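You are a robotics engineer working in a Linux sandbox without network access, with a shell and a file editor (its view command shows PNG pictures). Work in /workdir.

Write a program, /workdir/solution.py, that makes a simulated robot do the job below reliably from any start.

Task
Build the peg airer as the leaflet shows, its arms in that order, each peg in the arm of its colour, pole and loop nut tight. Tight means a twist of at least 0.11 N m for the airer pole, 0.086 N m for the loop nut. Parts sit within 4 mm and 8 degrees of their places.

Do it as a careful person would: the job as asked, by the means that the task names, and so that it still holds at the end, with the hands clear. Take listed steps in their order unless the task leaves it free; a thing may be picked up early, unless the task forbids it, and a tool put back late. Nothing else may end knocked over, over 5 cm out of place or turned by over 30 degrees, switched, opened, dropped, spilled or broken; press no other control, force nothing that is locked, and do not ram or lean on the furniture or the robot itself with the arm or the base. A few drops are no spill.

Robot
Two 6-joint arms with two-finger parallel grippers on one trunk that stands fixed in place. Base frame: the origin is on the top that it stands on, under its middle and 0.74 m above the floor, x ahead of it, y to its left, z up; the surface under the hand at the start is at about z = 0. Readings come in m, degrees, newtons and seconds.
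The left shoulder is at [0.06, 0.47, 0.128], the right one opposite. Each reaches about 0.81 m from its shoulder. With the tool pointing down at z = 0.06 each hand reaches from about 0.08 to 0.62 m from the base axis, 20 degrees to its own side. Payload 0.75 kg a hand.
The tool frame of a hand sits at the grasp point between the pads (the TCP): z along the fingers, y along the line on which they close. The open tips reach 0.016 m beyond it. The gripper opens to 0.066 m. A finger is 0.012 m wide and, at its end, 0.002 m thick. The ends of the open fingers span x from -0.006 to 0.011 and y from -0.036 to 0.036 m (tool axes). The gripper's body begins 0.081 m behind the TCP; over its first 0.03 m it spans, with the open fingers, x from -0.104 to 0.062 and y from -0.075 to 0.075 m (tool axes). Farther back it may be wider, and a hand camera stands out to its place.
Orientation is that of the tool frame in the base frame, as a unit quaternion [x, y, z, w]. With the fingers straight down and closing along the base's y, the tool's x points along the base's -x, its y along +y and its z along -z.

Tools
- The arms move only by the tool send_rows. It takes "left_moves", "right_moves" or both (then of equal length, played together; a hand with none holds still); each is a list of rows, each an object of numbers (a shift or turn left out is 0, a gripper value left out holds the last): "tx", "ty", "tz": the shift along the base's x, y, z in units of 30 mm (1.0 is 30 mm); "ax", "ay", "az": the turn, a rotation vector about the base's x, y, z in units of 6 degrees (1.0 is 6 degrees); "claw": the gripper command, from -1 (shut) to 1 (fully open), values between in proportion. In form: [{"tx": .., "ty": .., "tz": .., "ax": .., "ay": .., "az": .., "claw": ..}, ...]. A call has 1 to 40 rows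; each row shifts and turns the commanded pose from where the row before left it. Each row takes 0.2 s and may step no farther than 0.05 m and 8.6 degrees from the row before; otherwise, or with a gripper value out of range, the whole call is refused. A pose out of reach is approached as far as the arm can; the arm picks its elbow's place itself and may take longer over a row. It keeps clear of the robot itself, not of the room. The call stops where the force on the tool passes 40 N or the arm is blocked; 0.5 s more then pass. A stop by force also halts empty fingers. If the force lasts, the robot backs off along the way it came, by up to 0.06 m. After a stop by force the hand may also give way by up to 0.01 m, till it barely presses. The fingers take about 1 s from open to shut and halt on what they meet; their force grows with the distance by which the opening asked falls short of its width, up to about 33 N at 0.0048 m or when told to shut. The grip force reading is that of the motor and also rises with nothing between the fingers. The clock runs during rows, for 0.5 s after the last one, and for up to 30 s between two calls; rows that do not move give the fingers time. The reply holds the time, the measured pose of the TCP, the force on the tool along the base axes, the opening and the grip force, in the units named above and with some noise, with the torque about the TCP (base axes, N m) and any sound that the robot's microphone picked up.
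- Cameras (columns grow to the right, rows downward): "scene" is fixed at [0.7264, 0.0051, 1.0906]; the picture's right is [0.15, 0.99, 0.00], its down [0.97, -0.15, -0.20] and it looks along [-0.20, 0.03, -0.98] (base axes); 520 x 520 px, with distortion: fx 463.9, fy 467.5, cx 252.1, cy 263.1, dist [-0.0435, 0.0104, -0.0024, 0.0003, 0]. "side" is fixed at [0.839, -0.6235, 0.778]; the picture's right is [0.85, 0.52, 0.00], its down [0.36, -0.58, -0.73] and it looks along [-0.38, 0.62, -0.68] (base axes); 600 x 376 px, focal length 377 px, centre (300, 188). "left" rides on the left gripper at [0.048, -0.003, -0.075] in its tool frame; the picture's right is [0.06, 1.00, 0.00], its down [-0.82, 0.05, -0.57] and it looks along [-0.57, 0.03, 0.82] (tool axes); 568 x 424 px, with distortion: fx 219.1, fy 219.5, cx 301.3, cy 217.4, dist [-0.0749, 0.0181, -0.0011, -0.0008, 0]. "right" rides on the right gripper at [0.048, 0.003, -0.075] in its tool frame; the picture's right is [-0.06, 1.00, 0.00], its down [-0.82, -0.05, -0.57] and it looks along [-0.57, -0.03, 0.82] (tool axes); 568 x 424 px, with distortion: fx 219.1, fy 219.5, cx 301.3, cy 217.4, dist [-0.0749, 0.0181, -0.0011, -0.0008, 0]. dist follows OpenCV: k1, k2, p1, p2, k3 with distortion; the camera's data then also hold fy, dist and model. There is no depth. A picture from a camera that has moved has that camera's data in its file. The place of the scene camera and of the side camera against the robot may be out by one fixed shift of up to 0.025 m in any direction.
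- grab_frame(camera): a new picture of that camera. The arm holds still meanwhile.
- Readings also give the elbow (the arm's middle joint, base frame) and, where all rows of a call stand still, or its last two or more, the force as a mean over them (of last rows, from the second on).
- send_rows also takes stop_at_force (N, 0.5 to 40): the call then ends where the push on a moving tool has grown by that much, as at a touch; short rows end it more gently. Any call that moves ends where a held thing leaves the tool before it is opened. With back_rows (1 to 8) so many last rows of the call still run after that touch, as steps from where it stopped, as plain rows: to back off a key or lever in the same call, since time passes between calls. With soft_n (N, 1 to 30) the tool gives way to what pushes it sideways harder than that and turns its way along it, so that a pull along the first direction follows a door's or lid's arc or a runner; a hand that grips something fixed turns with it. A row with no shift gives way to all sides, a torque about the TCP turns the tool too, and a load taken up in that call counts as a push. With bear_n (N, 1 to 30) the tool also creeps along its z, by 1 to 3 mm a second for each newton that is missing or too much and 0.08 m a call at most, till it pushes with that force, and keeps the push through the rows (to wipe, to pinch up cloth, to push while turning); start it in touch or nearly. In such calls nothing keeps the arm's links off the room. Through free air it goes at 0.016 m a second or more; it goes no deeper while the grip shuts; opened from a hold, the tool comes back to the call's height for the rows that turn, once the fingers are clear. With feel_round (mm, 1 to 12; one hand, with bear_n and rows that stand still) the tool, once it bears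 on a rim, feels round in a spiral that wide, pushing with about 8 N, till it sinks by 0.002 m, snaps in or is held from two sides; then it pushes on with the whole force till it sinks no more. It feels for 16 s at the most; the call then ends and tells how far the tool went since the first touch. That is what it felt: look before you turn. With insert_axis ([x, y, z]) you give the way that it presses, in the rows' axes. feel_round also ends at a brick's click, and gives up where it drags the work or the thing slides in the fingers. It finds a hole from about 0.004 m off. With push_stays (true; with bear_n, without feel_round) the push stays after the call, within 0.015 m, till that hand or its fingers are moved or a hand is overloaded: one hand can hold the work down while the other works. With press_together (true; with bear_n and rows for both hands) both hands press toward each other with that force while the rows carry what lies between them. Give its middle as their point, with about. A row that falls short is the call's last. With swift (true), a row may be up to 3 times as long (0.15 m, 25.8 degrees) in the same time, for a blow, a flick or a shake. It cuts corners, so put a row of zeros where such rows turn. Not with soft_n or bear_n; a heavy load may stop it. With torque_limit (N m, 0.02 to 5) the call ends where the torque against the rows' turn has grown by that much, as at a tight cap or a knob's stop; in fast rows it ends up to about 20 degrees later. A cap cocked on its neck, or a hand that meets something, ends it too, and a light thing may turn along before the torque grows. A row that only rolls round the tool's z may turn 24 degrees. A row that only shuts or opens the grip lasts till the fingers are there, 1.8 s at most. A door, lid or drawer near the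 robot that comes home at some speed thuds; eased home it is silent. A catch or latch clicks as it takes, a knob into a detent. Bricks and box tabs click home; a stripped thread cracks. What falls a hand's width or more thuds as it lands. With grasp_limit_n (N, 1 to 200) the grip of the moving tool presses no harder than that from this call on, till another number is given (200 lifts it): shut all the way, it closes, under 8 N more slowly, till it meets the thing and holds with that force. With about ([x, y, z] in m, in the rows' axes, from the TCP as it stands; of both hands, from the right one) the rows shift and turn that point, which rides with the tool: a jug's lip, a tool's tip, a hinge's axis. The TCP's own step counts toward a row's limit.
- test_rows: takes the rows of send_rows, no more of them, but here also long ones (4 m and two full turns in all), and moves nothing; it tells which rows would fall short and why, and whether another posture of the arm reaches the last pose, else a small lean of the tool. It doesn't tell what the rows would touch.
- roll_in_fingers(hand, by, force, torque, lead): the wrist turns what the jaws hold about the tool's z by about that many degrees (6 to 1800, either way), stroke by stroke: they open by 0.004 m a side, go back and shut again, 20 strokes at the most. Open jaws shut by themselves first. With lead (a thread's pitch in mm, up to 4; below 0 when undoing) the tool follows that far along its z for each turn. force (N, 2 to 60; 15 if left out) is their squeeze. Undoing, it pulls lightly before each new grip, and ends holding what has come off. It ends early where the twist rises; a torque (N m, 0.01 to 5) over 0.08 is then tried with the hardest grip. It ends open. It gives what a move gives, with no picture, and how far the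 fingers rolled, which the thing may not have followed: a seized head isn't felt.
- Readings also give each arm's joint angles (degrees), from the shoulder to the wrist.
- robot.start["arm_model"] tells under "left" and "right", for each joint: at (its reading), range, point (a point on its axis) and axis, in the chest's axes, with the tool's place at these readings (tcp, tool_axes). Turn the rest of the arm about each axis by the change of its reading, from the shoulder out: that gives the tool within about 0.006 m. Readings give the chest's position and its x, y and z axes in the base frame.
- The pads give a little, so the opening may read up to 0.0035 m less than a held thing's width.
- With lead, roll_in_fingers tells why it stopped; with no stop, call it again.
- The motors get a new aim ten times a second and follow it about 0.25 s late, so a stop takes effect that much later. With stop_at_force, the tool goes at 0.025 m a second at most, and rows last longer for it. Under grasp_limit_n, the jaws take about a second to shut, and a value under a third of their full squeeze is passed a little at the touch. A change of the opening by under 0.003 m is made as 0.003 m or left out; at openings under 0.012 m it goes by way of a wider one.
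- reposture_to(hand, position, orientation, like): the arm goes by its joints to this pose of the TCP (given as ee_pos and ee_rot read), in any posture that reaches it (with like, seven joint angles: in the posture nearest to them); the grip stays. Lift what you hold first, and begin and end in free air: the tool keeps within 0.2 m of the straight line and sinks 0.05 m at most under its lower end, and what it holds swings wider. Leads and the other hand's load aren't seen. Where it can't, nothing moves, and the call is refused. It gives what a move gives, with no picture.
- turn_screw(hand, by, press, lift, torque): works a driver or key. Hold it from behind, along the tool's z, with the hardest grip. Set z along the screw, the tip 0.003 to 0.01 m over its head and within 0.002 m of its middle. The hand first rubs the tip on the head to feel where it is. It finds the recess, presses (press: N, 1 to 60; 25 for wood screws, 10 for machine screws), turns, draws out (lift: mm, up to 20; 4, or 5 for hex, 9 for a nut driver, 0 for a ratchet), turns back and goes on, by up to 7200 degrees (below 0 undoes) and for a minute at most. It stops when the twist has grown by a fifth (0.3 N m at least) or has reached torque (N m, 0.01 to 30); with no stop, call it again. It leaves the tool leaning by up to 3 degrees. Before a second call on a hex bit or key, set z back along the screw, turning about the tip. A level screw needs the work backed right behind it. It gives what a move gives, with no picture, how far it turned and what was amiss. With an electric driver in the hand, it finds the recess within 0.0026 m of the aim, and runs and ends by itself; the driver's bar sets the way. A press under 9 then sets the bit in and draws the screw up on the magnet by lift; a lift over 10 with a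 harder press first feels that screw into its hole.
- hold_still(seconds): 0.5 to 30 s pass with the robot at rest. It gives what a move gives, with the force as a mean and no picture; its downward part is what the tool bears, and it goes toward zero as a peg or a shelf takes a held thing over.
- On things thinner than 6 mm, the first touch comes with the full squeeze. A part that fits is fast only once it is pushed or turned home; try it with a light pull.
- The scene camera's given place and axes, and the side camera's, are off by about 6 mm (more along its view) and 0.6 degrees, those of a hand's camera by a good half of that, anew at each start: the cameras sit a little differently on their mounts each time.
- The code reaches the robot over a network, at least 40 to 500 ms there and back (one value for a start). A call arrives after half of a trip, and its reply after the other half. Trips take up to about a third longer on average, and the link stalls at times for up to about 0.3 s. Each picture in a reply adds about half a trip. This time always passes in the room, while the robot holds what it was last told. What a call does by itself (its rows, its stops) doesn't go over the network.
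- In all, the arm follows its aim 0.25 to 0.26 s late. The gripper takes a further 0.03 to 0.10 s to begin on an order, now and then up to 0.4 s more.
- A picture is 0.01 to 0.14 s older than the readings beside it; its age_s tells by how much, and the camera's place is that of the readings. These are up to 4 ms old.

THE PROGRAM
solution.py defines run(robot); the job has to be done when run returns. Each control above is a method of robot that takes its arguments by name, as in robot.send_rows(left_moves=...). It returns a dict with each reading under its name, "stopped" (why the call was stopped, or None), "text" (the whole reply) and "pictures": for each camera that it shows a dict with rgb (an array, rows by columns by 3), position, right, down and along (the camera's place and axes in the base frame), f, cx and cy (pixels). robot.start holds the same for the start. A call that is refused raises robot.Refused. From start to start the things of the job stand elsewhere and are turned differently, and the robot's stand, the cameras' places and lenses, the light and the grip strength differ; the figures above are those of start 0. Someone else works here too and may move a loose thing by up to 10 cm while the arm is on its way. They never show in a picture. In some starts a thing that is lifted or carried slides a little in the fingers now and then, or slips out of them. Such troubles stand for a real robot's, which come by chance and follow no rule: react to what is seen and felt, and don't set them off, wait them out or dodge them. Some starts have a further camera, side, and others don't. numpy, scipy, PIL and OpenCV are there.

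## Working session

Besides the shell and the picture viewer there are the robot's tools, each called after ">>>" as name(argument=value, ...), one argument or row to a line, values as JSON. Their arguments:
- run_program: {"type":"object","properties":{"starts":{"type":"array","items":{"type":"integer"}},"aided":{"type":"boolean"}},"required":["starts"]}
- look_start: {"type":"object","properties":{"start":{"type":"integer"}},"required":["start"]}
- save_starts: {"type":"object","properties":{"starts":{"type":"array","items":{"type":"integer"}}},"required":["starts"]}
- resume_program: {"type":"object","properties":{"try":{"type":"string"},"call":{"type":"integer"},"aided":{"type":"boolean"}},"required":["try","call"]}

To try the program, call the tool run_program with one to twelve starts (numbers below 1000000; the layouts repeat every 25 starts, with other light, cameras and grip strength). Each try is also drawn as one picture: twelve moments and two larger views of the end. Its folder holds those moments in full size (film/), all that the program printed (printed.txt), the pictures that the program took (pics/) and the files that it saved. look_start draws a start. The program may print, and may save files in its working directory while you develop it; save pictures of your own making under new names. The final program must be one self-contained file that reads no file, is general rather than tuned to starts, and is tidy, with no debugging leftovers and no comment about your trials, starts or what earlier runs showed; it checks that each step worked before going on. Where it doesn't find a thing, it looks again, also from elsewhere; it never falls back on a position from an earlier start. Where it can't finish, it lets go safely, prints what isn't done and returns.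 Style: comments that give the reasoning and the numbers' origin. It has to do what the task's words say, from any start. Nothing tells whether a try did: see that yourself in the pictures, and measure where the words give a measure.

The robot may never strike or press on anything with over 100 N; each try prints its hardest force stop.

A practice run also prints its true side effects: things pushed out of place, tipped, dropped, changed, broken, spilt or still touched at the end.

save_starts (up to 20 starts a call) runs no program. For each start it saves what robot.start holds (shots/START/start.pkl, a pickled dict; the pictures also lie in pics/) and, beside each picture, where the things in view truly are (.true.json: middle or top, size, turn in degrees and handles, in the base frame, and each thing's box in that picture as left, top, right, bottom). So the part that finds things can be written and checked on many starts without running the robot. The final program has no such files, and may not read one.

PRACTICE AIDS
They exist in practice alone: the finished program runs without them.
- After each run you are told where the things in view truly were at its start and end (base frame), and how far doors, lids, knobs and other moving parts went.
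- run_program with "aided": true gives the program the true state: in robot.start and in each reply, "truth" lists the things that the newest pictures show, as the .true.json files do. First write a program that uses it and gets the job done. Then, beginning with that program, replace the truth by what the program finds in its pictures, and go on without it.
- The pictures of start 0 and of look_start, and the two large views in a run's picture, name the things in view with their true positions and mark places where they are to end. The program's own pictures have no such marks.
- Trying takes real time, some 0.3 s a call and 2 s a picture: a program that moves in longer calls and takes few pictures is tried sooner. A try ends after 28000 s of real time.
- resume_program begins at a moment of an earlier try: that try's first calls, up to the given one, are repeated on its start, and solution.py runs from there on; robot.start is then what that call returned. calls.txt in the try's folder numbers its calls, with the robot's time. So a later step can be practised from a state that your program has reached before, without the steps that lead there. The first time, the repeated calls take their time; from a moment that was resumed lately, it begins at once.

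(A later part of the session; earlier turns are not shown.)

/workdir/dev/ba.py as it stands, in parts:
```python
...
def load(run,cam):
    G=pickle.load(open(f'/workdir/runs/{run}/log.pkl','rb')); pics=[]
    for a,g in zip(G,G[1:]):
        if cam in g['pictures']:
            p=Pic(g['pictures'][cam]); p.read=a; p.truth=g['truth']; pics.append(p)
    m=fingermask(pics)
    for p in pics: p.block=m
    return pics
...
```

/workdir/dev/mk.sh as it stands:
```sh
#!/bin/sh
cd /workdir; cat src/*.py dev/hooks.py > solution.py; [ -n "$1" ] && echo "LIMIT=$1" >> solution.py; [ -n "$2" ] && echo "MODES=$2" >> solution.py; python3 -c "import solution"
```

```bash
cd /workdir && sed -n 282,385p src/g_job.py && cat dev/hooks.py
```

```text
        if angle > 18:
            raise Trouble(f'the {body} has swung in the fingers')
        return view

    def carry(self, arm, goal, rise):
        """Brings the load to that height over the goal, in the handiest of the turns that look alike, and returns it."""
        body = arm.load
        goals = [goal @ frame(R=rz(turn)) for turn in range(0, 360, PERIOD[body.kind])]
        tools = [shifted(T, 6 * MM * Z) @ inv(arm.held) for T in goals]
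        costs = self.scene.costs(arm, tools, [rise * Z] * len(goals), arm.grip.width + 8 * MM, lenient=True)
        if costs.min() == np.inf:
            raise Trouble(f'the {body} cannot be placed as it is held')
        self.move(arm, arm.joints(shifted(tools[costs.argmin()], rise * Z)))
        return goals[costs.argmin()]

    def put_down(self, arm, pose):
        body, rack = arm.load, self.scene.rack
        if body.kind == 'peg' and pose[2, 2] > 0.9 and pose[2, 3] > 8 * MM:
            offset = self.insert(arm, rack, inv(rack.T) @ pose)
            self.let_go(arm)
            body.T = rack.T @ offset
        else:
            pose = self.carry(arm, pose, 0.03)
            self.see_load(arm)
            arm.retreat = 0.04 * Z
            arm.line(shifted(pose, 3 * MM * Z) @ inv(arm.held))
            place = apply(pose @ inv(arm.held), PAD)
            arm.seat(PAD, place, 1, place[2], 4 * MM, -1)
            self.let_go(arm)

    def unload(self, arm):
        """Sets the load down on the first free place that suits the way it is held."""
        scene, body = self.scene, arm.load
        holes = scene.free_holes(body) if body.kind == 'peg' and arm.chances > -2 else []
        for pose in itertools.chain(holes, *[poses for rest in STOPS[body.kind] for poses in scene.free_places(body, [arm], rest)]):
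            if scene.costs(arm, [shifted(pose, 6 * MM * Z) @ inv(arm.held)], [0.08 * Z], arm.width + 0.01)[0] < np.inf:
                return self.put_down(arm, pose)
        raise Trouble(f'there is no safe place for the {body}')

    def shift_peg(self, peg):
        """Moves a peg out of the way, to where it can be taken for even the farthest ring."""
        spot, rise = self.scene.canopy.T[:3, 3], SEATS['peg'].clear + HOVER
        ring = frame(spot, rz(bearing(spot - self.left.shoulder))) @ self.places[self.pegs[0]]
        for _ in range(3):
            if peg.strayed:
                self.search(peg)
            mounts = self.scene.mounts(self.left, peg, ring, rise)
            plan = self.scene.detour(self.arms, peg, mounts, rise) or self.scene.detour(self.arms, peg, mounts, rise, True)
            if plan and self.take(plan[0], peg, plan[1]):
                self.withdraw(plan[0])
                return self.put_down(plan[0], plan[2])
        raise Trouble(f'the {peg} cannot be moved out of the way')

    def fetch(self, arm, body, goal):
        """Gets the body into that arm's fingers in a way that suits the goal."""
        arms, rise = sorted(self.arms, key=lambda other: other is not arm), SEATS[body.kind].clear + HOVER
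        for _ in range(8):
            if body.strayed:
                self.search(body)
            plan = self.scene.plan(arms, body, goal, rise)
            if not plan:
                near = [peg for peg in self.pegs if peg is not body and peg not in self.built
                        and body.distance(apply(peg.T, peg.points)).min() < 0.03]
                if near:
                    self.shift_peg(near[0])
                    continue
                plan = self.scene.plan(arms, body, goal, rise, lenient=True)
            if not plan:
                break
            taker, way, stop = plan
            if self.take(taker, body, way):
                taker.chances = 2 * (stop is None)
                self.withdraw(taker)
                if stop is None:
                    return
                self.put_down(taker, stop)
        body.strayed = True
        raise Trouble(f'the {body} cannot be picked up')

    def insert(self, arm, base, offset):
        """Sets the load in at its place, given in the frame of the base, and returns that place as it was turned."""
        body = arm.load
        clear, rim, floor = SEATS[body.kind] if base in self.built else SEATS['peg']._replace(floor=5 * MM)
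        arm.chances -= 1
        goal = upright(base.T @ offset)
        offset = offset @ inv(goal) @ self.carry(arm, goal, clear + HOVER)
        arm.retreat = HOVER * Z
        views, guess = [], base.T
        for heights in ([clear], [rim]) if clear == rim else ([clear, rim + 4 * MM], [rim]):
            views.append(self.see_load(arm))
            base.T = guess
            seen = (self.see_bar(base, views) if base.kind == 'arm' else
                    self.refit([base], views, (1.5, 1.5, 0.2, 0.1, 0.1, 3), frame(goal[:3, 3])))
            if not seen and base in self.built and self.in_sight([base], views) and not self.see_airer(views):
                self.foot.strayed = True
                raise Trouble('the airer is not where it was')
            goal = upright(base.T @ offset)
            for height in heights:
                over = shifted(goal, (height + 5 * MM) * Z)
                distance, angle = apart(arm.tool() @ arm.held, over)
                if distance > 4 * MM or angle > 1.5:
                    arm.line(over @ inv(arm.held))
                arm.retreat = (clear + HOVER - height) * Z
        lead = Z * (clear - rim)

import pickle, traceback, time
np.set_printoptions(precision=4, suppress=True, linewidth=400)
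DBG=[]; LOG=[]; REC=[]; ST={'clock':0,'truth':{},'G':np.eye(4),'pic':0}
def note(*a):
    s=' '.join(' '.join(str(np.round(x,1 if isinstance(x,np.ndarray) and abs(x).max()>1 else 2) if isinstance(x,(np.ndarray,float)) else x).split()) for x in a)
    LOG.append(f"{ST['clock']:.0f} c{len(REC)} p{ST['pic']} {s}")
MID={'arm':(.068,0,.016),'peg':(0,0,.038),'foot':(0,0,.016),'hub':(0,0,.0185),'disc':(0,0,.006),'nut':(0,0,.025),'pole':(0,0,.076),'parts tray':(0,0,.037),'arm tray':(0,0,.012)}
def true_of(b): return next((t for n,t in ST['truth'].items() if n.endswith(b.kind) and (b.colour not in COLOURS or b.colour in n)),None)
def spy(tag,b):
    if tag=='survey':
        B=[t for t in b.scene.things if t.kind in MID and 'tray' not in t.kind and true_of(t)]
        if B:
            P=np.array([apply(t.T,MID[t.kind]) for t in B])[:,:2]; Q=np.array([true_of(t)['centre'] for t in B])[:,:2]
            ok=norm(P-Q-np.median(P-Q,0))<.02; note('survey wrong',[(str(t),(t.T[:3,3]/MM).round().tolist(),round(t.T[2,2],2),true_of(t)['centre']) for t,o in zip(B,ok) if not o]); P,Q=P[ok],Q[ok]
            p,q=P.mean(0),Q.mean(0); R=rz(np.angle(np.sum(((Q-q)@[1,1j])*np.conj((P-p)@[1,1j])))/DEG); ST['G']=frame(np.r_[q,0]-R@np.r_[p,0],R)
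        return
    t=true_of(b)
    if t and t['pic']==ST['pic']: LOG[-1]+=f" | err {((apply(ST['G']@b.T,MID[b.kind])-t['centre'])/MM).round(1).tolist()} tilt {np.arccos(min(b.T[2,2],1))/DEG:.0f}/{t['tilt']}"
def peek(J,pair):
    if 'truth' in J.robot.start:
        out=[]
        for n,p in zip(('right','left'),pair):
            J.robot.grab_frame(camera=n); SNAP.append(dict(SNAP[-1],by=('peek','')))
            out+=[(t['centre'][2],t['tilt']) if t and t['pic']==ST['pic'] else None for t in (true_of(p),true_of(J.bars[J.pegs.index(p)]))]
        note('    true',*out,true_of(J.foot)['tilt'])
IMG=[]; SNAP=[]
def jpg(rgb): return cv2.imencode('.jpg',np.ascontiguousarray(rgb[:,:,::-1]),[cv2.IMWRITE_JPEG_QUALITY,96,cv2.IMWRITE_JPEG_SAMPLING_FACTOR,cv2.IMWRITE_JPEG_SAMPLING_FACTOR_444])[1]
plain_look=Job.look
def look(J,arm):
    import sys
    v=plain_look(J,arm); f=sys._getframe(1)
    SNAP.append(dict(by=(f.f_code.co_name,f.f_back.f_code.co_name),things=[(t.kind,t.colour,t.T) for t in J.scene.things],built=[str(b) for b in J.built],loose=[str(b) for b in J.loose],load=arm.load and str(arm.load),gripped=arm.gripped,places={str(b):T for b,T in J.places.items()},cal=[a.cal for a in J.arms],G=ST['G']))
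    return v
Job.look=look
class Recorder:
    def __init__(s,robot): s.r=robot; s.start=robot.start; s.Refused=robot.Refused; s.first=s.strip(robot.start)
    def strip(s,r): return {**r,'pictures':{c:{k:v for k,v in p.items() if k!='rgb'} for c,p in r.get('pictures',{}).items()}}
    def __getattr__(s,n):
        def f(**k):
            t0=time.time(); slip=n=='send_rows' and ST.get('slip') and len(list(k.values())[0])>6
            if slip:
                (key,rows),=k.items(); m=int(RNG.integers(3,min(len(rows),22))); ST['slip']=False; note('INJECT slip',m)
                k={key:rows[:m-1]+[dict(rows[m-1],claw=ST['open']),rows[m],{'tx':0.},{'tx':0.},{'claw':-1.}]}
            r=getattr(s.r,n)(**k)
            if slip: r['stopped']='injected'
            r=r; r['wall']=(t0,time.time(),time.process_time()); REC.append((n,k,s.strip(r))); ST['clock']=r.get('clock',ST['clock'])
            if n=='grab_frame':
                ST['pic']+=1; IMG.append(jpg(r['pictures'][k['camera']]['rgb']))
                for t in r.get('truth',()): ST['truth'][t['name']]=dict(t,pic=ST['pic'])
            for key in r:
                if 'sound' in key or 'heard' in key: note('SOUND',r[key])
            if ST['clock']>LIMIT: raise RuntimeError('time limit')
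            return r
        return f
LIMIT=2400; DROPS={}; MODES={}; RNG=np.random.default_rng()
plain_carry=Job.carry
def carry(J,arm,goal,rise):
    todo=DROPS.get(arm.load.kind)
    if todo and todo.pop(0):
        if max(abs(J.arms[arm is J.left].q-PARK)[:3])>25: J.move(J.arms[arm is J.left],PARK,False)
        ST['slip']=True; ST['open']=float(min(1,2*(arm.width+.008)/OPEN-1))
    return plain_carry(J,arm,goal,rise)
Job.carry=carry
def scatter(J):
    DROPS.update(pole=[1],hub=[1],disc=[1],nut=[1],arm=[1]*5,peg=[1]*5); J.stand_airer(frame(J.scene.canopy.T[:3,3],rz(265))); foot=J.foot.T
    for b in [J.pole,J.hub,J.nut,J.disc,*J.pegs[:2],*J.bars[:4]]:
        arm=J.right if b.kind=='arm' else J.left; goal=foot@J.places[J.bars[0] if b.kind=='arm' else b]; rise=SEATS[b.kind].clear+HOVER
        try:
            plan=cheapest(J.scene.picks(arm,b,GRIPS[b.kind][0]),J.scene.mounts(arm,b,goal,rise)[0][1])
            if plan[0]<np.inf and J.take(arm,b,plan[1]): J.withdraw(arm); J.carry(arm,goal,rise); arm.load=None; arm.jaws(OPEN)
        except Trouble as t: note('TROUBLE',t); J.back_off(arm)
    note('SCATTERED')
    for arm in J.arms[::-1]:
        for q in SURVEY*[-arm.sign,1,1,-arm.sign,1,-arm.sign]:
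            try: J.move(arm,q); J.look(arm)
            except Trouble: pass
    raise RuntimeError('scattered')
plain_run=run
def run(robot):
    rec=Recorder(robot); feet=[tuple(t['centre'][:2]) for t in robot.start.get('truth',()) if t['name']=='airer foot']
    mode=MODES.get(feet[0] if feet else None,MODES.get('else'))
    if mode=='scatter': Job.clear_spot=scatter
    elif mode: DROPS.update(mode)
    try: plain_run(rec)
    except Exception: note(traceback.format_exc()); print(traceback.format_exc()[-300:])
    open('log.txt','w').write('\n'.join(LOG)+'\n'); pickle.dump((rec.first,REC),open('rec.pkl','wb'))
    IMG[:0]=[jpg(robot.start['pictures'][n]['rgb']) for n in ('left','right')]; pickle.dump(SNAP,open('snap.pkl','wb'))
    for i in range(0,len(IMG),120): pickle.dump(IMG[i:i+120],open(f'img{i//120}.pkl','wb'))
    print([l.split(' ',3)[3] for l in LOG if 'TROUBLE' in l][:4])
```

```bash
cd /workdir && sh dev/mk.sh 2400 "{(0.467,0.001):None,(0.445,0.025):None,(0.415,-0.037):None,'else':'scatter'}" && tail -3 solution.py && python3 - <<'E'
import pickle,glob,json
for s in (102,109,121,127,134,146):
    for f in glob.glob(f'shots/{s}/pics/*scene*.true.json')[:1]:
        d=json.load(open(f)); print(s,[t for t in (d if isinstance(d,list) else d.get('things',d)) if 'foot' in str(t)][:1])
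E
ls runs 2>/dev/null | tail -5; ls
```

```text
    print([l.split(' ',3)[3] for l in LOG if 'TROUBLE' in l][:4])
LIMIT=2400
MODES={(0.467,0.001):None,(0.445,0.025):None,(0.415,-0.037):None,'else':'scatter'}
037_start169
038_start127
038_start134
038_start138
038_start146
cache
dev
pics
runs
shots
solution.py
src
src_v1
src_v2
src_v3
src_v4
start0
v
```

>>> run_program(
  starts=[127,134,146,104,105,112,115],
  aided=true,
)

```text
start 127: the program ran to its end; ended at 1947 s after 1143 calls; force stops 1, the hardest at 40 N; side effects: none; picture: runs/039_start127/film.png
truly, at the start (base frame, m): airer foot middle [0.467, 0.001, 0.016], turned 108.0 degrees; airer hub middle [0.498, 0.26, 0.023], turned 90.0 degrees; red airer arm middle [0.577, -0.371, 0.022], turned 77.0 degrees; red swivel peg middle [0.374, 0.303, 0.016], turned -103.0 degrees; yellow airer arm middle [0.445, -0.34, 0.022], turned 77.0 degrees; yellow swivel peg middle [0.41, 0.166, 0.038], turned 164.0 degrees; green airer arm middle [0.533, -0.361, 0.022], turned 77.0 degrees; green swivel peg middle [0.46, 0.188, 0.038], turned 4.0 degrees; blue airer arm middle [0.402, -0.33, 0.022], turned 77.0 degrees; blue swivel peg middle [0.614, 0.152, 0.038], turned -71.0 degrees; pink airer arm middle [0.489, -0.35, 0.022], turned 77.0 degrees; pink swivel peg middle [0.367, 0.398, 0.038], turned -115.0 degrees; clamp disc middle [0.58, 0.26, 0.01], turned 90.0 degrees; airer pole middle [0.495, 0.39, 0.08], turned 90.0 degrees; loop nut middle [0.58, 0.38, 0.029], turned 90.0 degrees; airer leaflet middle [0.175, 0.037, 0.133], turned 86.0 degrees
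truly, at the end (base frame, m): airer foot middle [0.39, 0.053, 0.016], turned 93.0 degrees; airer hub middle [0.39, 0.053, 0.129], turned -17.0 degrees; red airer arm middle [0.463, 0.001, 0.132], turned -36.0 degrees; red swivel peg middle [0.512, -0.034, 0.122], turned -12.0 degrees; yellow airer arm middle [0.462, 0.107, 0.132], turned 36.0 degrees; yellow swivel peg middle [0.511, 0.142, 0.122], turned 176.0 degrees; green airer arm middle [0.362, 0.139, 0.132], turned 108.0 degrees; green swivel peg middle [0.343, 0.197, 0.123], turned 132.0 degrees; blue airer arm middle [0.3, 0.054, 0.132], turned 179.0 degrees; blue swivel peg middle [0.24, 0.055, 0.122], turned -128.0 degrees; pink airer arm middle [0.361, -0.032, 0.132], turned -109.0 degrees; pink swivel peg middle [0.341, -0.089, 0.122], turned -173.0 degrees; clamp disc middle [0.39, 0.053, 0.154], turned 15.0 degrees; airer pole middle [0.39, 0.053, 0.096], turned 56.0 degrees; loop nut middle [0.39, 0.053, 0.185], turned -83.0 degrees; airer parts tray middle [0.502, 0.319, 0.037], turned 89.0 degrees
['TROUBLE the left arm was stopped', 'TROUBLE the fingers missed the yellow peg', 'TROUBLE the red arm did not go in', 'TROUBLE the right arm was stopped']

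start 134: the program ran to its end; ended at 1750 s after 968 calls; force stops 0; side effects: none; picture: runs/039_start134/film.png
truly, at the start (base frame, m): airer foot middle [0.445, 0.025, 0.016], turned 120.0 degrees; airer hub middle [0.52, 0.258, 0.023], turned 95.0 degrees; red airer arm middle [0.59, -0.293, 0.022], turned 89.0 degrees; red swivel peg middle [0.487, 0.179, 0.038], turned 48.0 degrees; yellow airer arm middle [0.455, -0.29, 0.022], turned 89.0 degrees; yellow swivel peg middle [0.356, 0.245, 0.038], turned 168.0 degrees; green airer arm middle [0.545, -0.292, 0.022], turned 89.0 degrees; green swivel peg middle [0.451, 0.126, 0.01], turned -45.0 degrees; blue airer arm middle [0.41, -0.289, 0.022], turned 89.0 degrees; blue swivel peg middle [0.657, 0.139, 0.038], turned -165.0 degrees; pink airer arm middle [0.5, -0.291, 0.022], turned 89.0 degrees; pink swivel peg middle [0.349, 0.305, 0.038], turned -88.0 degrees; clamp disc middle [0.602, 0.265, 0.01], turned 95.0 degrees; airer pole middle [0.506, 0.387, 0.08], turned 95.0 degrees; loop nut middle [0.591, 0.385, 0.029], turned 95.0 degrees; airer leaflet middle [0.194, -0.039, 0.133], turned 88.0 degrees
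truly, at the end (base frame, m): airer foot middle [0.416, 0.08, 0.016], turned 109.0 degrees; airer hub middle [0.416, 0.08, 0.129], turned 130.0 degrees; red airer arm middle [0.491, 0.031, 0.132], turned -33.0 degrees; red swivel peg middle [0.542, -0.001, 0.122], turned 115.0 degrees; yellow airer arm middle [0.485, 0.138, 0.132], turned 40.0 degrees; yellow swivel peg middle [0.531, 0.176, 0.122], turned -116.0 degrees; green airer arm middle [0.385, 0.164, 0.132], turned 110.0 degrees; green swivel peg middle [0.365, 0.221, 0.122], turned 30.0 degrees; blue airer arm middle [0.326, 0.076, 0.132], turned -178.0 degrees; blue swivel peg middle [0.266, 0.075, 0.122], turned 151.0 degrees; pink airer arm middle [0.394, -0.008, 0.132], turned -104.0 degrees; pink swivel peg middle [0.379, -0.066, 0.122], turned -94.0 degrees; clamp disc middle [0.415, 0.08, 0.154], turned 113.0 degrees; airer pole middle [0.416, 0.08, 0.096], turned 82.0 degrees; loop nut middle [0.416, 0.08, 0.185], turned 49.0 degrees; airer parts tray middle [0.527, 0.317, 0.037], turned 95.0 degrees
[]

start 146: the program ran to its end; ended at 1982 s after 1151 calls; force stops 1, the hardest at 40 N; side effects: none; picture: runs/039_start146/film.png
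truly, at the start (base frame, m): airer foot middle [0.415, -0.037, 0.016], turned 78.0 degrees; airer hub middle [0.459, 0.214, 0.023], turned 89.0 degrees; red airer arm middle [0.526, -0.356, 0.022], turned 84.0 degrees; red swivel peg middle [0.321, 0.334, 0.038], turned -78.0 degrees; yellow airer arm middle [0.392, -0.343, 0.022], turned 84.0 degrees; yellow swivel peg middle [0.446, 0.125, 0.038], turned 16.0 degrees; green airer arm middle [0.482, -0.352, 0.022], turned 84.0 degrees; green swivel peg middle [0.304, 0.101, 0.038], turned 82.0 degrees; blue airer arm middle [0.347, -0.338, 0.022], turned 84.0 degrees; blue swivel peg middle [0.304, 0.39, 0.038], turned 159.0 degrees; pink airer arm middle [0.437, -0.347, 0.022], turned 84.0 degrees; pink swivel peg middle [0.573, 0.282, 0.013], turned -48.0 degrees; clamp disc middle [0.541, 0.213, 0.01], turned 89.0 degrees; airer pole middle [0.459, 0.344, 0.08], turned 89.0 degrees; loop nut middle [0.544, 0.333, 0.029], turned 89.0 degrees; airer leaflet middle [0.167, -0.007, 0.133], turned 91.0 degrees
truly, at the end (base frame, m): airer foot middle [0.387, 0.048, 0.016], turned 56.0 degrees; airer hub middle [0.387, 0.049, 0.129], turned -85.0 degrees; red airer arm middle [0.464, 0.002, 0.132], turned -31.0 degrees; red swivel peg middle [0.515, -0.029, 0.122], turned -159.0 degrees; yellow airer arm middle [0.454, 0.109, 0.132], turned 42.0 degrees; yellow swivel peg middle [0.498, 0.149, 0.122], turned 124.0 degrees; green airer arm middle [0.352, 0.131, 0.132], turned 113.0 degrees; green swivel peg middle [0.328, 0.187, 0.122], turned 113.0 degrees; blue airer arm middle [0.297, 0.041, 0.132], turned -175.0 degrees; blue swivel peg middle [0.237, 0.036, 0.122], turned 19.0 degrees; pink airer arm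 middle [0.366, -0.039, 0.132], turned -103.0 degrees; pink swivel peg middle [0.353, -0.098, 0.122], turned 70.0 degrees; clamp disc middle [0.387, 0.048, 0.154], turned -11.0 degrees; airer pole middle [0.387, 0.048, 0.096], turned 118.0 degrees; loop nut middle [0.387, 0.048, 0.185], turned 112.0 degrees; airer arm tray middle [0.448, -0.352, 0.012], turned 84.0 degrees
['TROUBLE the fingers missed the slate foot', 'TROUBLE the slate foot left the fingers', 'TROUBLE the slate foot left the fingers', 'TROUBLE the red arm did not go in']

start 104: the program ran to its end; ended at 540 s after 220 calls; force stops 0; side effects: none; picture: runs/039_start104/film.png
truly, at the start (base frame, m): airer foot middle [0.444, -0.008, 0.016], turned 110.0 degrees; airer hub middle [0.498, 0.26, 0.023], turned 90.0 degrees; red airer arm middle [0.606, -0.344, 0.022], turned 102.0 degrees; red swivel peg middle [0.477, 0.163, 0.038], turned 125.0 degrees; yellow airer arm middle [0.474, -0.373, 0.022], turned 102.0 degrees; yellow swivel peg middle [0.67, 0.169, 0.038], turned -108.0 degrees; green airer arm middle [0.562, -0.354, 0.022], turned 102.0 degrees; green swivel peg middle [0.354, 0.374, 0.038], turned -65.0 degrees; blue airer arm middle [0.43, -0.383, 0.022], turned 102.0 degrees; blue swivel peg middle [0.665, 0.097, 0.038], turned -144.0 degrees; pink airer arm middle [0.518, -0.363, 0.022], turned 102.0 degrees; pink swivel peg middle [0.36, 0.277, 0.038], turned 159.0 degrees; clamp disc middle [0.58, 0.26, 0.01], turned 90.0 degrees; airer pole middle [0.495, 0.39, 0.08], turned 90.0 degrees; loop nut middle [0.58, 0.38, 0.029], turned 90.0 degrees; airer leaflet middle [0.183, 0.018, 0.133], turned 90.0 degrees
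truly, at the end (base frame, m): airer foot middle [0.444, -0.008, 0.016], turned 110.0 degrees; airer hub middle [0.479, 0.245, 0.023], turned 88.0 degrees; red airer arm middle [0.595, -0.239, 0.022], turned 73.0 degrees; red swivel peg middle [0.364, -0.077, 0.01], turned 128.0 degrees; yellow airer arm middle [0.472, -0.376, 0.022], turned 101.0 degrees; yellow swivel peg middle [0.612, 0.049, 0.01], turned 179.0 degrees; green airer arm middle [0.467, -0.144, 0.016], turned -112.0 degrees; green swivel peg middle [0.354, 0.374, 0.038], turned -65.0 degrees; blue airer arm middle [0.577, -0.196, 0.023], turned -15.0 degrees; blue swivel peg middle [0.665, 0.097, 0.038], turned -144.0 degrees; pink airer arm middle [0.518, -0.363, 0.022], turned 102.0 degrees; pink swivel peg middle [0.36, 0.277, 0.038], turned 159.0 degrees; clamp disc middle [0.579, 0.26, 0.01], turned 90.0 degrees; airer pole middle [0.565, 0.278, 0.028], turned 75.0 degrees; loop nut middle [0.577, 0.37, 0.029], turned 90.0 degrees; airer parts tray middle [0.509, 0.32, 0.037], turned 90.0 degrees
  ~~~~~~~~~^^
  File "solution.py", line 1783, in build
    self.persist(self.clear_spot)
    ~~~~~~~~~~~~^^^^^^^^^^^^^^^^^
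  File "solution.py", line 1550, in persist
    return step(*arguments)
  File "solution.py", line 1896, in scatter
    raise RuntimeError('scattered')
RuntimeError: scattered

['TROUBLE the white pole left the fingers', 'TROUBLE the white hub left the fingers', 'TROUBLE the white nut left the fingers', 'TROUBLE the red peg left the fingers']

start 105: the program ran to its end; ended at 408 s after 199 calls; force stops 0; side effects: none; picture: runs/039_start105/film.png
truly, at the start (base frame, m): airer foot middle [0.459, 0.034, 0.016], turned 72.0 degrees; airer hub middle [0.525, 0.248, 0.023], turned 86.0 degrees; red airer arm middle [0.547, -0.373, 0.022], turned 82.0 degrees; red swivel peg middle [0.342, 0.16, 0.038], turned 0.0 degrees; yellow airer arm middle [0.413, -0.354, 0.022], turned 82.0 degrees; yellow swivel peg middle [0.347, 0.241, 0.038], turned 43.0 degrees; green airer arm middle [0.502, -0.367, 0.022], turned 82.0 degrees; green swivel peg middle [0.536, 0.436, 0.038], turned -81.0 degrees; blue airer arm middle [0.368, -0.348, 0.022], turned 82.0 degrees; blue swivel peg middle [0.482, 0.184, 0.038], turned -3.0 degrees; pink airer arm middle [0.457, -0.36, 0.022], turned 82.0 degrees; pink swivel peg middle [0.434, 0.474, 0.038], turned -73.0 degrees; clamp disc middle [0.607, 0.243, 0.01], turned 86.0 degrees; airer pole middle [0.531, 0.378, 0.08], turned 86.0 degrees; loop nut middle [0.615, 0.362, 0.029], turned 86.0 degrees; airer leaflet middle [0.19, 0.011, 0.133], turned 90.0 degrees
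truly, at the end (base frame, m): airer foot middle [0.459, 0.034, 0.016], turned 72.0 degrees; airer hub middle [0.524, 0.249, 0.023], turned 86.0 degrees; red airer arm middle [0.608, -0.329, 0.011], turned 39.0 degrees; red swivel peg middle [0.309, 0.098, 0.009], turned 95.0 degrees; yellow airer arm middle [0.409, -0.357, 0.022], turned 86.0 degrees; yellow swivel peg middle [0.509, 0.123, 0.009], turned 34.0 degrees; green airer arm middle [0.624, -0.187, 0.011], turned -20.0 degrees; green swivel peg middle [0.536, 0.436, 0.038], turned -81.0 degrees; blue airer arm middle [0.365, -0.313, 0.031], turned 81.0 degrees; blue swivel peg middle [0.482, 0.184, 0.038], turned -3.0 degrees; pink airer arm middle [0.457, -0.36, 0.022], turned 82.0 degrees; pink swivel peg middle [0.434, 0.474, 0.038], turned -73.0 degrees; clamp disc middle [0.41, 0.171, 0.012], turned -119.0 degrees; airer pole middle [0.61, 0.294, 0.015], turned 70.0 degrees; loop nut middle [0.614, 0.363, 0.029], turned 86.0 degrees; airer arm tray middle [0.469, -0.366, 0.012], turned 82.0 degrees
  ~~~~~~~~~^^
  File "solution.py", line 1783, in build
    self.persist(self.clear_spot)
    ~~~~~~~~~~~~^^^^^^^^^^^^^^^^^
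  File "solution.py", line 1550, in persist
    return step(*arguments)
  File "solution.py", line 1896, in scatter
    raise RuntimeError('scattered')
RuntimeError: scattered

['TROUBLE the white pole left the fingers', 'TROUBLE the slate disc left the fingers', 'TROUBLE the red peg left the fingers', 'TROUBLE the yellow peg left the fingers']

start 112: the program ran to its end; ended at 403 s after 170 calls; force stops 0; side effects: none; picture: runs/039_start112/film.png
truly, at the start (base frame, m): airer foot middle [0.475, 0.002, 0.016], turned 98.0 degrees; airer hub middle [0.498, 0.26, 0.023], turned 90.0 degrees; red airer arm middle [0.582, -0.32, 0.022], turned 82.0 degrees; red swivel peg middle [0.63, 0.185, 0.038], turned 67.0 degrees; yellow airer arm middle [0.448, -0.301, 0.022], turned 82.0 degrees; yellow swivel peg middle [0.579, 0.472, 0.038], turned -60.0 degrees; green airer arm middle [0.537, -0.314, 0.022], turned 82.0 degrees; green swivel peg middle [0.445, 0.17, 0.038], turned 105.0 degrees; blue airer arm middle [0.404, -0.294, 0.022], turned 82.0 degrees; blue swivel peg middle [0.415, 0.479, 0.038], turned 98.0 degrees; pink airer arm middle [0.493, -0.307, 0.022], turned 82.0 degrees; pink swivel peg middle [0.581, 0.173, 0.038], turned -150.0 degrees; clamp disc middle [0.58, 0.26, 0.01], turned 90.0 degrees; airer pole middle [0.495, 0.39, 0.08], turned 90.0 degrees; loop nut middle [0.58, 0.38, 0.029], turned 90.0 degrees; airer leaflet middle [0.176, 0.02, 0.133], turned 89.0 degrees
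truly, at the end (base frame, m): airer foot middle [0.475, 0.002, 0.016], turned 98.0 degrees; airer hub middle [0.497, 0.26, 0.023], turned 90.0 degrees; red airer arm middle [0.582, -0.32, 0.022], turned 82.0 degrees; red swivel peg middle [0.38, -0.09, 0.038], turned 18.0 degrees; yellow airer arm middle [0.529, -0.162, 0.015], turned -57.0 degrees; yellow swivel peg middle [0.582, 0.463, 0.038], turned -56.0 degrees; green airer arm middle [0.536, -0.318, 0.022], turned 82.0 degrees; green swivel peg middle [0.445, 0.17, 0.038], turned 105.0 degrees; blue airer arm middle [0.507, -0.144, 0.025], turned 62.0 degrees; blue swivel peg middle [0.415, 0.479, 0.038], turned 98.0 degrees; pink airer arm middle [0.493, -0.307, 0.022], turned 82.0 degrees; pink swivel peg middle [0.581, 0.173, 0.038], turned -150.0 degrees; clamp disc middle [0.58, 0.26, 0.01], turned 90.0 degrees; airer pole middle [0.496, 0.317, 0.08], turned 66.0 degrees; loop nut middle [0.538, 0.288, 0.025], turned 108.0 degrees; airer parts tray middle [0.509, 0.32, 0.037], turned 90.0 degrees
  ~~~~~~~~~^^
  File "solution.py", line 1783, in build
    self.persist(self.clear_spot)
    ~~~~~~~~~~~~^^^^^^^^^^^^^^^^^
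  File "solution.py", line 1550, in persist
    return step(*arguments)
  File "solution.py", line 1896, in scatter
    raise RuntimeError('scattered')
RuntimeError: scattered

['TROUBLE the white pole left the fingers', 'TROUBLE the white nut left the fingers', 'TROUBLE the red peg left the fingers', 'TROUBLE the yellow peg left the fingers']

start 115: the program ran to its end; ended at 466 s after 214 calls; force stops 0; side effects: none; picture: runs/039_start115/film.png
truly, at the start (base frame, m): airer foot middle [0.477, -0.049, 0.016], turned 67.0 degrees; airer hub middle [0.53, 0.203, 0.023], turned 95.0 degrees; red airer arm middle [0.582, -0.37, 0.022], turned 100.0 degrees; red swivel peg middle [0.49, 0.444, 0.038], turned -127.0 degrees; yellow airer arm middle [0.449, -0.394, 0.022], turned 100.0 degrees; yellow swivel peg middle [0.356, 0.198, 0.038], turned -171.0 degrees; green airer arm middle [0.538, -0.378, 0.022], turned 100.0 degrees; green swivel peg middle [0.683, 0.345, 0.038], turned -45.0 degrees; blue airer arm middle [0.405, -0.402, 0.022], turned 100.0 degrees; blue swivel peg middle [0.333, 0.346, 0.038], turned -136.0 degrees; pink airer arm middle [0.494, -0.386, 0.022], turned 100.0 degrees; pink swivel peg middle [0.326, 0.403, 0.038], turned 9.0 degrees; clamp disc middle [0.611, 0.21, 0.01], turned 95.0 degrees; airer pole middle [0.515, 0.332, 0.08], turned 95.0 degrees; loop nut middle [0.601, 0.33, 0.029], turned 95.0 degrees; airer leaflet middle [0.193, -0.031, 0.133], turned 90.0 degrees
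truly, at the end (base frame, m): airer foot middle [0.477, -0.049, 0.016], turned 67.0 degrees; airer hub middle [0.604, 0.17, 0.025], turned -159.0 degrees; red airer arm middle [0.625, -0.166, 0.011], turned 22.0 degrees; red swivel peg middle [0.469, 0.107, 0.01], turned -32.0 degrees; yellow airer arm middle [0.612, -0.213, 0.019], turned 24.0 degrees; yellow swivel peg middle [0.343, 0.181, 0.009], turned 37.0 degrees; green airer arm middle [0.578, -0.297, 0.017], turned 58.0 degrees; green swivel peg middle [0.683, 0.345, 0.038], turned -45.0 degrees; blue airer arm middle [0.439, -0.378, 0.03], turned 84.0 degrees; blue swivel peg middle [0.333, 0.346, 0.038], turned -136.0 degrees; pink airer arm middle [0.494, -0.386, 0.022], turned 100.0 degrees; pink swivel peg middle [0.326, 0.403, 0.038], turned 9.0 degrees; clamp disc middle [0.617, 0.232, 0.01], turned 103.0 degrees; airer pole middle [0.599, 0.307, 0.015], turned -103.0 degrees; loop nut middle [0.591, 0.257, 0.015], turned 141.0 degrees; airer arm tray middle [0.506, -0.387, 0.012], turned 100.0 degrees
  ~~~~~~~~~^^
  File "solution.py", line 1783, in build
    self.persist(self.clear_spot)
    ~~~~~~~~~~~~^^^^^^^^^^^^^^^^^
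  File "solution.py", line 1550, in persist
    return step(*arguments)
  File "solution.py", line 1896, in scatter
    raise RuntimeError('scattered')
RuntimeError: scattered

['TROUBLE the white pole left the fingers', 'TROUBLE the white hub left the fingers', 'TROUBLE the white nut left the fingers', 'TROUBLE the red peg left the fingers']
```

```bash
cd /workdir; for s in 127 134 146; do echo == $s; grep -n "TROUBLE\|SEARCH\|SOUND\|REVIEW" runs/039_start$s/log.txt | cut -c1-150; done; grep -h "home?" runs/039_start1{27,34,46}/log.txt | cut -c1-100
```

```text
== 127
24:236 c92 p30 TROUBLE the left arm was stopped
38:322 c136 p34 TROUBLE the fingers missed the yellow peg
109:665 c341 p54 TROUBLE the red arm did not go in
424:1616 c929 p131 TROUBLE the right arm was stopped
547:1866 c1090 p176 TROUBLE the fingers missed the white nut
552:1884 c1103 p177 TROUBLE the fingers missed the white nut
557:1899 c1113 p178 TROUBLE the fingers missed the white nut
562:1913 c1123 p179 TROUBLE the fingers missed the white nut
== 134
== 146
36:276 c120 p33 TROUBLE the fingers missed the slate foot
40:290 c126 p34 SEARCH slate foot | err [-0.0, 0.9, 0.0] tilt 0/0
61:334 c145 p39 TROUBLE the slate foot left the fingers
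62:338 c148 p39 SEARCH slate foot | err [-0.4, 0.4, 0.0] tilt 0/0
85:387 c168 p44 TROUBLE the slate foot left the fingers
86:392 c171 p44 SEARCH slate foot | err [0.2, -1.2, 0.0] tilt 0/0
164:694 c367 p66 TROUBLE the red arm did not go in
477:1670 c956 p143 TROUBLE the right arm was stopped
605:1947 c1131 p191 TROUBLE the left arm was stopped
1687 c974 p140 home? red peg 0.94 1.22
1690 c976 p141 home? green peg 2.06 2.85
1763 c1024 p156 home? pink peg 1.41 1.42
1766 c1026 p157 home? yellow peg 0.53 0.11
1842 c1077 p172 home? blue peg 1.07 0.43
1844 c1079 p173 home? yellow peg 0.52 0.54
1540 c850 p126 home? red peg 0.8 0.66
1543 c852 p127 home? green peg 1.88 0.74
1633 c906 p144 home? pink peg 1.3 1.13
1638 c908 p145 home? yellow peg 1.05 1.37
1707 c949 p158 home? blue peg 0.96 2.26
1712 c951 p159 home? yellow peg 0.93 1.23
1771 c1023 p158 home? red peg 1.34 0.62
1774 c1025 p159 home? green peg 2.07 1.18
1847 c1070 p172 home? pink peg 0.96 0.79
1851 c1072 p173 home? yellow peg 1.48 1.83
1930 c1124 p188 home? blue peg 0.81 0.63
1933 c1126 p189 home? yellow peg 1.14 1.05
```

```bash
cd /workdir && cat src/a_core.py
```

```text
import collections
import contextlib
import functools
import itertools

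import cv2
import numpy as np
from scipy.spatial import Delaunay, KDTree
from scipy.spatial.transform import Rotation

MM = 1e-3
DEG = np.pi / 180
X, Y, Z = np.eye(3)


# ---------------------------------------------------------------- frames

def rx(d):
    c, s = np.cos(d * DEG), np.sin(d * DEG)
    return np.array([[1, 0, 0], [0, c, -s], [0, s, c]])


def ry(d):
    c, s = np.cos(d * DEG), np.sin(d * DEG)
    return np.array([[c, 0, s], [0, 1, 0], [-s, 0, c]])


def rz(d):
    c, s = np.cos(d * DEG), np.sin(d * DEG)
    return np.array([[c, -s, 0], [s, c, 0], [0, 0, 1]])


def norm(v):
    return np.sqrt(np.sum(np.square(v), -1))


def unit(v):
    return v / np.maximum(norm(v), 1e-12)[..., None]


def wrap(d, period=360):
    return (d + period / 2) % period - period / 2


def bearing(v):
    return np.arctan2(v[1], v[0]) / DEG


def frame(p=(0, 0, 0), R=np.eye(3)):
    T = np.eye(4)
    T[:3, :3], T[:3, 3] = R, p
    return T


def inv(T):
    return frame(-T[:3, :3].T @ T[:3, 3], T[:3, :3].T)


def apply(T, P):
    return np.asarray(P) @ T[:3, :3].T + T[:3, 3]


def twist(x):
    """The frame of a shift x[:3] and a rotation vector x[3:]."""
    return frame(x[:3], cv2.Rodrigues(np.array(x[3:], float))[0])


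def untwist(T):
    return np.r_[T[:3, 3], Rotation.from_matrix(T[:3, :3]).as_rotvec()]


def shifted(T, d):
    return frame(d) @ T


def between(A, B, t):
    turn = Rotation.from_matrix(B[:3, :3] @ A[:3, :3].T).as_rotvec()
    return frame(A[:3, 3] + (B[:3, 3] - A[:3, 3]) * t, cv2.Rodrigues(turn * t)[0] @ A[:3, :3])


def apart(A, B):
    """Distance (m) and angle (degrees) between two frames."""
    d = untwist(inv(A) @ B)
    return norm(d[:3]), norm(d[3:]) / DEG


def pointing(heading, lean=0, roll=0):
    """Tool axes with the fingers down, their tips swung out by lean toward heading, the camera underneath."""
    return rz(heading) @ ry(180 - lean) @ rz(roll)


# ---------------------------------------------------------------- the arms

UPPER_ARM, FOREARM, HAND = np.array([0.05955, 0, 0.3]), 0.3, 0.1997
LOWEST = np.array([-175, -104, 2, -175, -105, -175.])
HIGHEST = np.array([175, 70, 178, 175, 126, 175.])
PLAY = np.array([0.15, 1.3, 0.3, 0.12, 0.35, 0.33])
STIFFNESS = np.array([3.5, 3.8, 4.5, 1.6, 2.8, 1.6])
PACE = np.array([4.5, 4.5, 6, 11, 11, 11])
JOINT = np.eye(6)
OPEN = 0.066


class Trouble(Exception):
    """A step cannot be done, or did not work."""


def burden(q):
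    """The factor on each joint's play and sag: the shoulder's grow with the moment of the arm's weight."""
    moment = 1.8 * np.sin((q[1] + 11) * DEG) + np.sin((q[1] + q[2]) * DEG)
    return np.array([1, (abs(moment) + 0.5) / 2.8, 1, 1, 1, 1])


class Arm:
    def __init__(self, robot, name, first):
        self.robot, self.name = robot, name
        self.sign = -1 if name == 'left' else 1
        self.shoulder = np.array([0.06, -0.47 * self.sign, 0.128])
        self.cal, self.mount = np.zeros(17), None
        self.load = self.grip = self.gripped = self.held = self.retreat = None
        self.chances = 0
        self.sag = np.array([0, 1.5, 0, 0, 0.3, 0.])
        self.way = np.zeros(6)
        self.read(first)
        self.aim = self.q

    def chain(self, q):
        R0 = rz(q[0])
        R1 = R0 @ ry(q[1])
        R2 = R1 @ ry(q[2])
        R3 = R2 @ rz(q[3])
        R = R3 @ ry(q[4]) @ rz(q[5])
        elbow = self.shoulder + R1 @ UPPER_ARM
        wrist = elbow + R2[:, 2] * FOREARM
        pivots = np.array([self.shoulder, self.shoulder, elbow, wrist, wrist, wrist])
        axes = np.array([Z, R1[:, 1], R2[:, 1], R3[:, 2], R3[:, 1], R[:, 2]])
        return frame(wrist + R[:, 2] * HAND, R), pivots, axes

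    def nominal(self, q):
        return self.chain(q)[0]

    def stand(self, cal):
        return frame(self.shoulder) @ twist(np.r_[cal[:5], 0]) @ frame(-self.shoulder)

    def tool(self, q=None, cal=None):
        q, cal = self.q if q is None else q, self.cal if cal is None else cal
        return self.stand(cal) @ self.nominal(q + cal[5:11] / DEG)

    def camera(self, q, cal=None):
        cal = self.cal if cal is None else cal
        return self.tool(q, cal) @ self.mount @ twist(cal[11:])

    def joints(self, T, reach=0.604):
        T = inv(self.stand(self.cal)) @ T
        w = T[:3, 3] - T[:3, 2] * HAND - self.shoulder
        if not 0.22 < norm(w) < reach:
            return None
        upper, crook = norm(UPPER_ARM), np.arctan2(UPPER_ARM[0], UPPER_ARM[2])
        bend = np.arccos((w @ w - upper ** 2 - FOREARM ** 2) / (2 * upper * FOREARM))
        lift = np.arctan2(norm(w[:2]), w[2]) - np.arctan2(FOREARM * np.sin(bend), upper + FOREARM * np.cos(bend))
        M = (rz(bearing(w)) @ ry((lift + bend) / DEG)).T @ T[:3, :3]
        q = np.array([bearing(w), (lift - crook) / DEG, (bend + crook) / DEG, bearing(M[:2, 2]),
                      np.arccos(min(M[2, 2], 1)) / DEG, bearing(M[2, :2] * [-1, 1])])
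        both = np.array([q, q - self.cal[5:11] / DEG])
        return both[1] if np.all((both > LOWEST + 3) & (both < HIGHEST - 3)) else None

    def raised(self, T, height):
        """The tool frame T raised by that height, and leant as far as it takes to stay well within reach."""
        across = np.cross(unit((T[:3, 3] - self.shoulder) * [1, 1, 0]), Z)
        for lean in range(0, 60, 2):
            above = frame(T[:3, 3] + height * Z, cv2.Rodrigues(across * lean * DEG)[0] @ T[:3, :3])
            if norm(apply(above, -HAND * Z) - self.shoulder) < 0.59:
                break
        return above

    def read(self, reply):
        self.reply = reply
        s = self.sign
        q = np.array(reply[self.name + '_joint angles'])[[0, 1, 3, 4, 5, 6]] * [s, 1, 1, s, 1, s]
        T, pivots, axes = self.chain(q)
        turn = Rotation.from_quat(reply[self.name + '_ee_rot']) * Rotation.from_matrix(T[:3, :3].T)
        miss = np.r_[(reply[self.name + '_ee_pos'] - T[:3, 3]) / 1e-4, turn.as_rotvec() / 1e-3, np.zeros(6)]
        J = np.r_[np.cross(axes, T[:3, 3] - pivots).T * DEG / 1e-4, axes.T * DEG / 1e-3, np.eye(6) / 0.03]
        self.q = q + np.linalg.lstsq(J, miss, rcond=None)[0]
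        self.width = reply[self.name + '_gripper_width']

    def send(self, rows):
        for i in range(0, len(rows), 40):
            try:
                self.read(self.robot.send_rows(**{self.name + '_moves': rows[i:i + 40]}))
                stopped = self.reply['stopped'] or any(words in self.reply['text'] for words in ('now the measured', 'out of reach'))
            except self.robot.Refused:
                stopped = True
            if stopped:
                note('STOP', self.reply['stopped'], self.reply['text'].split('clock')[0])
                self.anchor()
            if self.load and self.width < self.grip.width / 2:
                lost, self.load = self.load, None
                lost.T, lost.strayed = frame(self.tool()[:3, 3] * [1, 1, 0]), True
                raise Trouble(f'the {lost} left the fingers')
            if stopped:
                raise Trouble(f'the {self.name} arm was stopped')

    def steer(self, aims, rest=0, most=8.4):
        rows = []
        for aim in aims:
            A, B = self.nominal(self.aim), self.nominal(aim)
            shift, turn = B[:3, 3] - A[:3, 3], Rotation.from_matrix(B[:3, :3] @ A[:3, :3].T).as_rotvec(degrees=True)
            n = int(max(norm(shift) / 0.048, norm(turn) / most)) + 1
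            rows += [dict(zip(('tx', 'ty', 'tz', 'ax', 'ay', 'az'), (np.r_[shift / 0.03, turn / 6] / n).tolist()))] * n
            self.aim = aim
        self.send(rows + [{'tx': 0.0}] * rest)

    def roll(self, degrees, lowering=0):
        shares = [0] * bool(np.any(lowering)) + [0.5] * bool(abs(degrees) > 90) + [1]
        self.steer([self.aim + lowering + JOINT[5] * degrees * share for share in shares], most=23.9)

    def aims(self, path):
        if any(q is None for q in path):
            raise Trouble(f'the {self.name} arm does not reach')
        aims, before = [], self.q
        for q in path:
            self.way = np.clip(self.way + (q - before) / 0.1, -1, 1)
            aims.append(q + (self.way * PLAY - self.sag) * burden(q))
            before = q
        return aims

    def follow(self, path):
        self.steer(self.aims(path), 2)
        self.sag += 0.7 * np.clip(self.q - path[-1], -1.5, 1.5) * burden(self.q)

    def anchor(self):
        self.aim = self.q - self.sag * burden(self.q)
        T = self.nominal(self.aim)
        try:
            self.read(self.robot.reposture_to(hand=self.name, position=T[:3, 3].tolist(),
                                              orientation=Rotation.from_matrix(T[:3, :3]).as_quat().tolist(),
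                                              like=list(self.reply[self.name + '_joint angles'])))
        except self.robot.Refused:
            self.aim = self.q
        self.way = np.zeros(6)

    def travel(self, path):
        rows = np.r_[0, np.cumsum(np.max(abs(np.diff(path, axis=0)) / PACE, 1))]
        n = int(1.5 * rows[-1]) + 2
        t = np.arange(1, n + 1) / n
        eased = rows[-1] * (t - 0.7 * np.sin(2 * np.pi * t) / (2 * np.pi))
        self.follow(np.transpose([np.interp(eased, rows, angles) for angles in np.transpose(path)]))
        if max(abs(self.q - path[-1])) > 12:
            self.anchor()
            raise Trouble(f'the {self.name} arm did not get there')

    def line(self, T, step=0.012):
        here = self.tool()
        distance, angle = apart(here, T)
        n = int(max(distance / step, angle / 5)) + 1
        path = [self.joints(between(here, T, k / n)) for k in range(1, n + 1)]
        if any(q is None for q in path) or abs(np.diff([self.q] + path, axis=0)).max() > 25:
            note('  line', self.q, *path)
            raise Trouble(f'the {self.name} arm cannot follow a line')
        self.follow(path)

    def joint_step(self, shift, turn=(0, 0, 0)):
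        T, pivots, axes = self.chain(self.q)
        return np.linalg.solve(np.r_[np.cross(axes, T[:3, 3] - pivots).T, axes.T] * DEG, np.r_[shift, turn])

    def lowering(self, depth, way=None):
        step = depth / norm(self.tool()[:2, 3] - self.shoulder[:2]) / DEG
        way = np.sign(step) if way is None else way
        slack = (way - self.way[1]) * PLAY * burden(self.q) * 0.85
        self.way[1] = way
        return JOINT[1] * (slack + step)

    def sink(self, depth):
        self.steer([self.aim + self.lowering(depth)], 1)

    def settle(self, point, place, across=1.1 * MM, height=2 * MM):
        idle = np.zeros(3)
        for k in range(12):
            here = apply(self.tool(), point)
            miss, patience = place - here, max(1, k / 3)
            if abs(miss[2]) > height * np.sqrt(patience):
                step = 0.7 * miss * Z
                self.sink(-step[2])
            elif norm(miss[:2]) > across * patience:
                step = 0.7 * miss * [1, 1, 0]
                self.steer([self.aim + self.joint_step(step)], 1)
            else:
                break
            idle += step - (apply(self.tool(), point) - here)
            if norm(idle) > 0.025:
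                raise Trouble(f'the {self.name} hand is held up')
        note('  settle', k, (apply(self.tool(), point) - place) / MM)

    def seat(self, point, place, rim, floor, press=7 * MM, widest=7 * MM):
        here = apply(self.tool(), point)
        place, bottom = np.array(place[:2]), place[2] - 7 * MM
        wanted = here[2]
        radius, phase, offset = 0, 0, np.zeros(3)
        per_metre = JOINT[1] / norm(here[:2] - self.shoulder[:2]) / DEG
        slack = self.lowering(0.1 * MM)
        trace = []
        for _ in range(90):
            inside = here[2] < rim - 4 * MM
            stalled = here[2] - wanted > press
            if here[2] < bottom or stalled and (here[2] < floor + 2.5 * MM or radius > widest):
                break
            if inside:
                place += 0.3 * (here[:2] - place)
            aim = self.aim + slack + self.joint_step(np.r_[place - here[:2], 0] * (0.25 if stalled else 0.5))
            slack = 0
            if stalled:
                radius = max(radius + 0.25 * MM, 1.5 * MM)
                aims = []
                for _ in range(2):
                    phase += 55
                    aim = aim + self.joint_step(rz(phase) @ X * radius - offset)
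                    offset = rz(phase) @ X * radius
                    aims.append(aim)
            else:
                aim, radius, offset = aim - self.joint_step(offset), 0, np.zeros(3)
                room = min(wanted, here[2]) - (floor if inside else rim)
                if room > 14 * MM and here[2] - wanted < 3 * MM:
                    wanted -= 6 * MM
                    aims = [aim + self.joint_step(-6 * MM * Z * k / 2) for k in (1, 2)]
                else:
                    wanted -= 2.5 * MM
                    aims = [aim + per_metre * 2.5 * MM]
            self.steer(aims)
            here = apply(self.tool(), point)
            wanted = min(wanted, here[2])
            trace.append(np.round(np.r_[here[:2] - place, here[2] - rim, radius] / MM, 1).tolist())
        note('  seat', len(trace), [t[2] for t in trace[::2]], trace[-1], 'floor', (floor - rim) / MM)
        self.steer([self.aim - per_metre * (here[2] - wanted) - self.joint_step(offset)])
        return stalled

    def pressing(self, point, forces):
        """Bears down on what the point touches with one force after the other; yields the point's height after each."""
        aim, start = self.aim + self.lowering(0.1 * MM), apply(self.tool(), point)
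        per_metre = JOINT[1] / norm(start[:2] - self.shoulder[:2]) / DEG
        for force in forces:
            _, pivots, axes = self.chain(self.q)
            here = apply(self.tool(), point)
            aim = aim + self.joint_step(0.5 * (start - here) * [1, 1, 0])
            loaded = aim + per_metre * (start - here)[2] - np.cross(axes, here - pivots)[:, 2] * force / STIFFNESS
            self.steer([loaded + self.joint_step(offset) for offset in circle(6) * 1.5 * MM] + [loaded])
            note('    bear', self.name, force, (apply(self.tool(), point) - start) / MM, self.reply[self.name + '_ft_force'])
            yield apply(self.tool(), point)[2]

    def jaws(self, width):
        self.send([{'claw': float(np.clip(2 * width / OPEN - 1, -1, 1))}])
        return self.width
```

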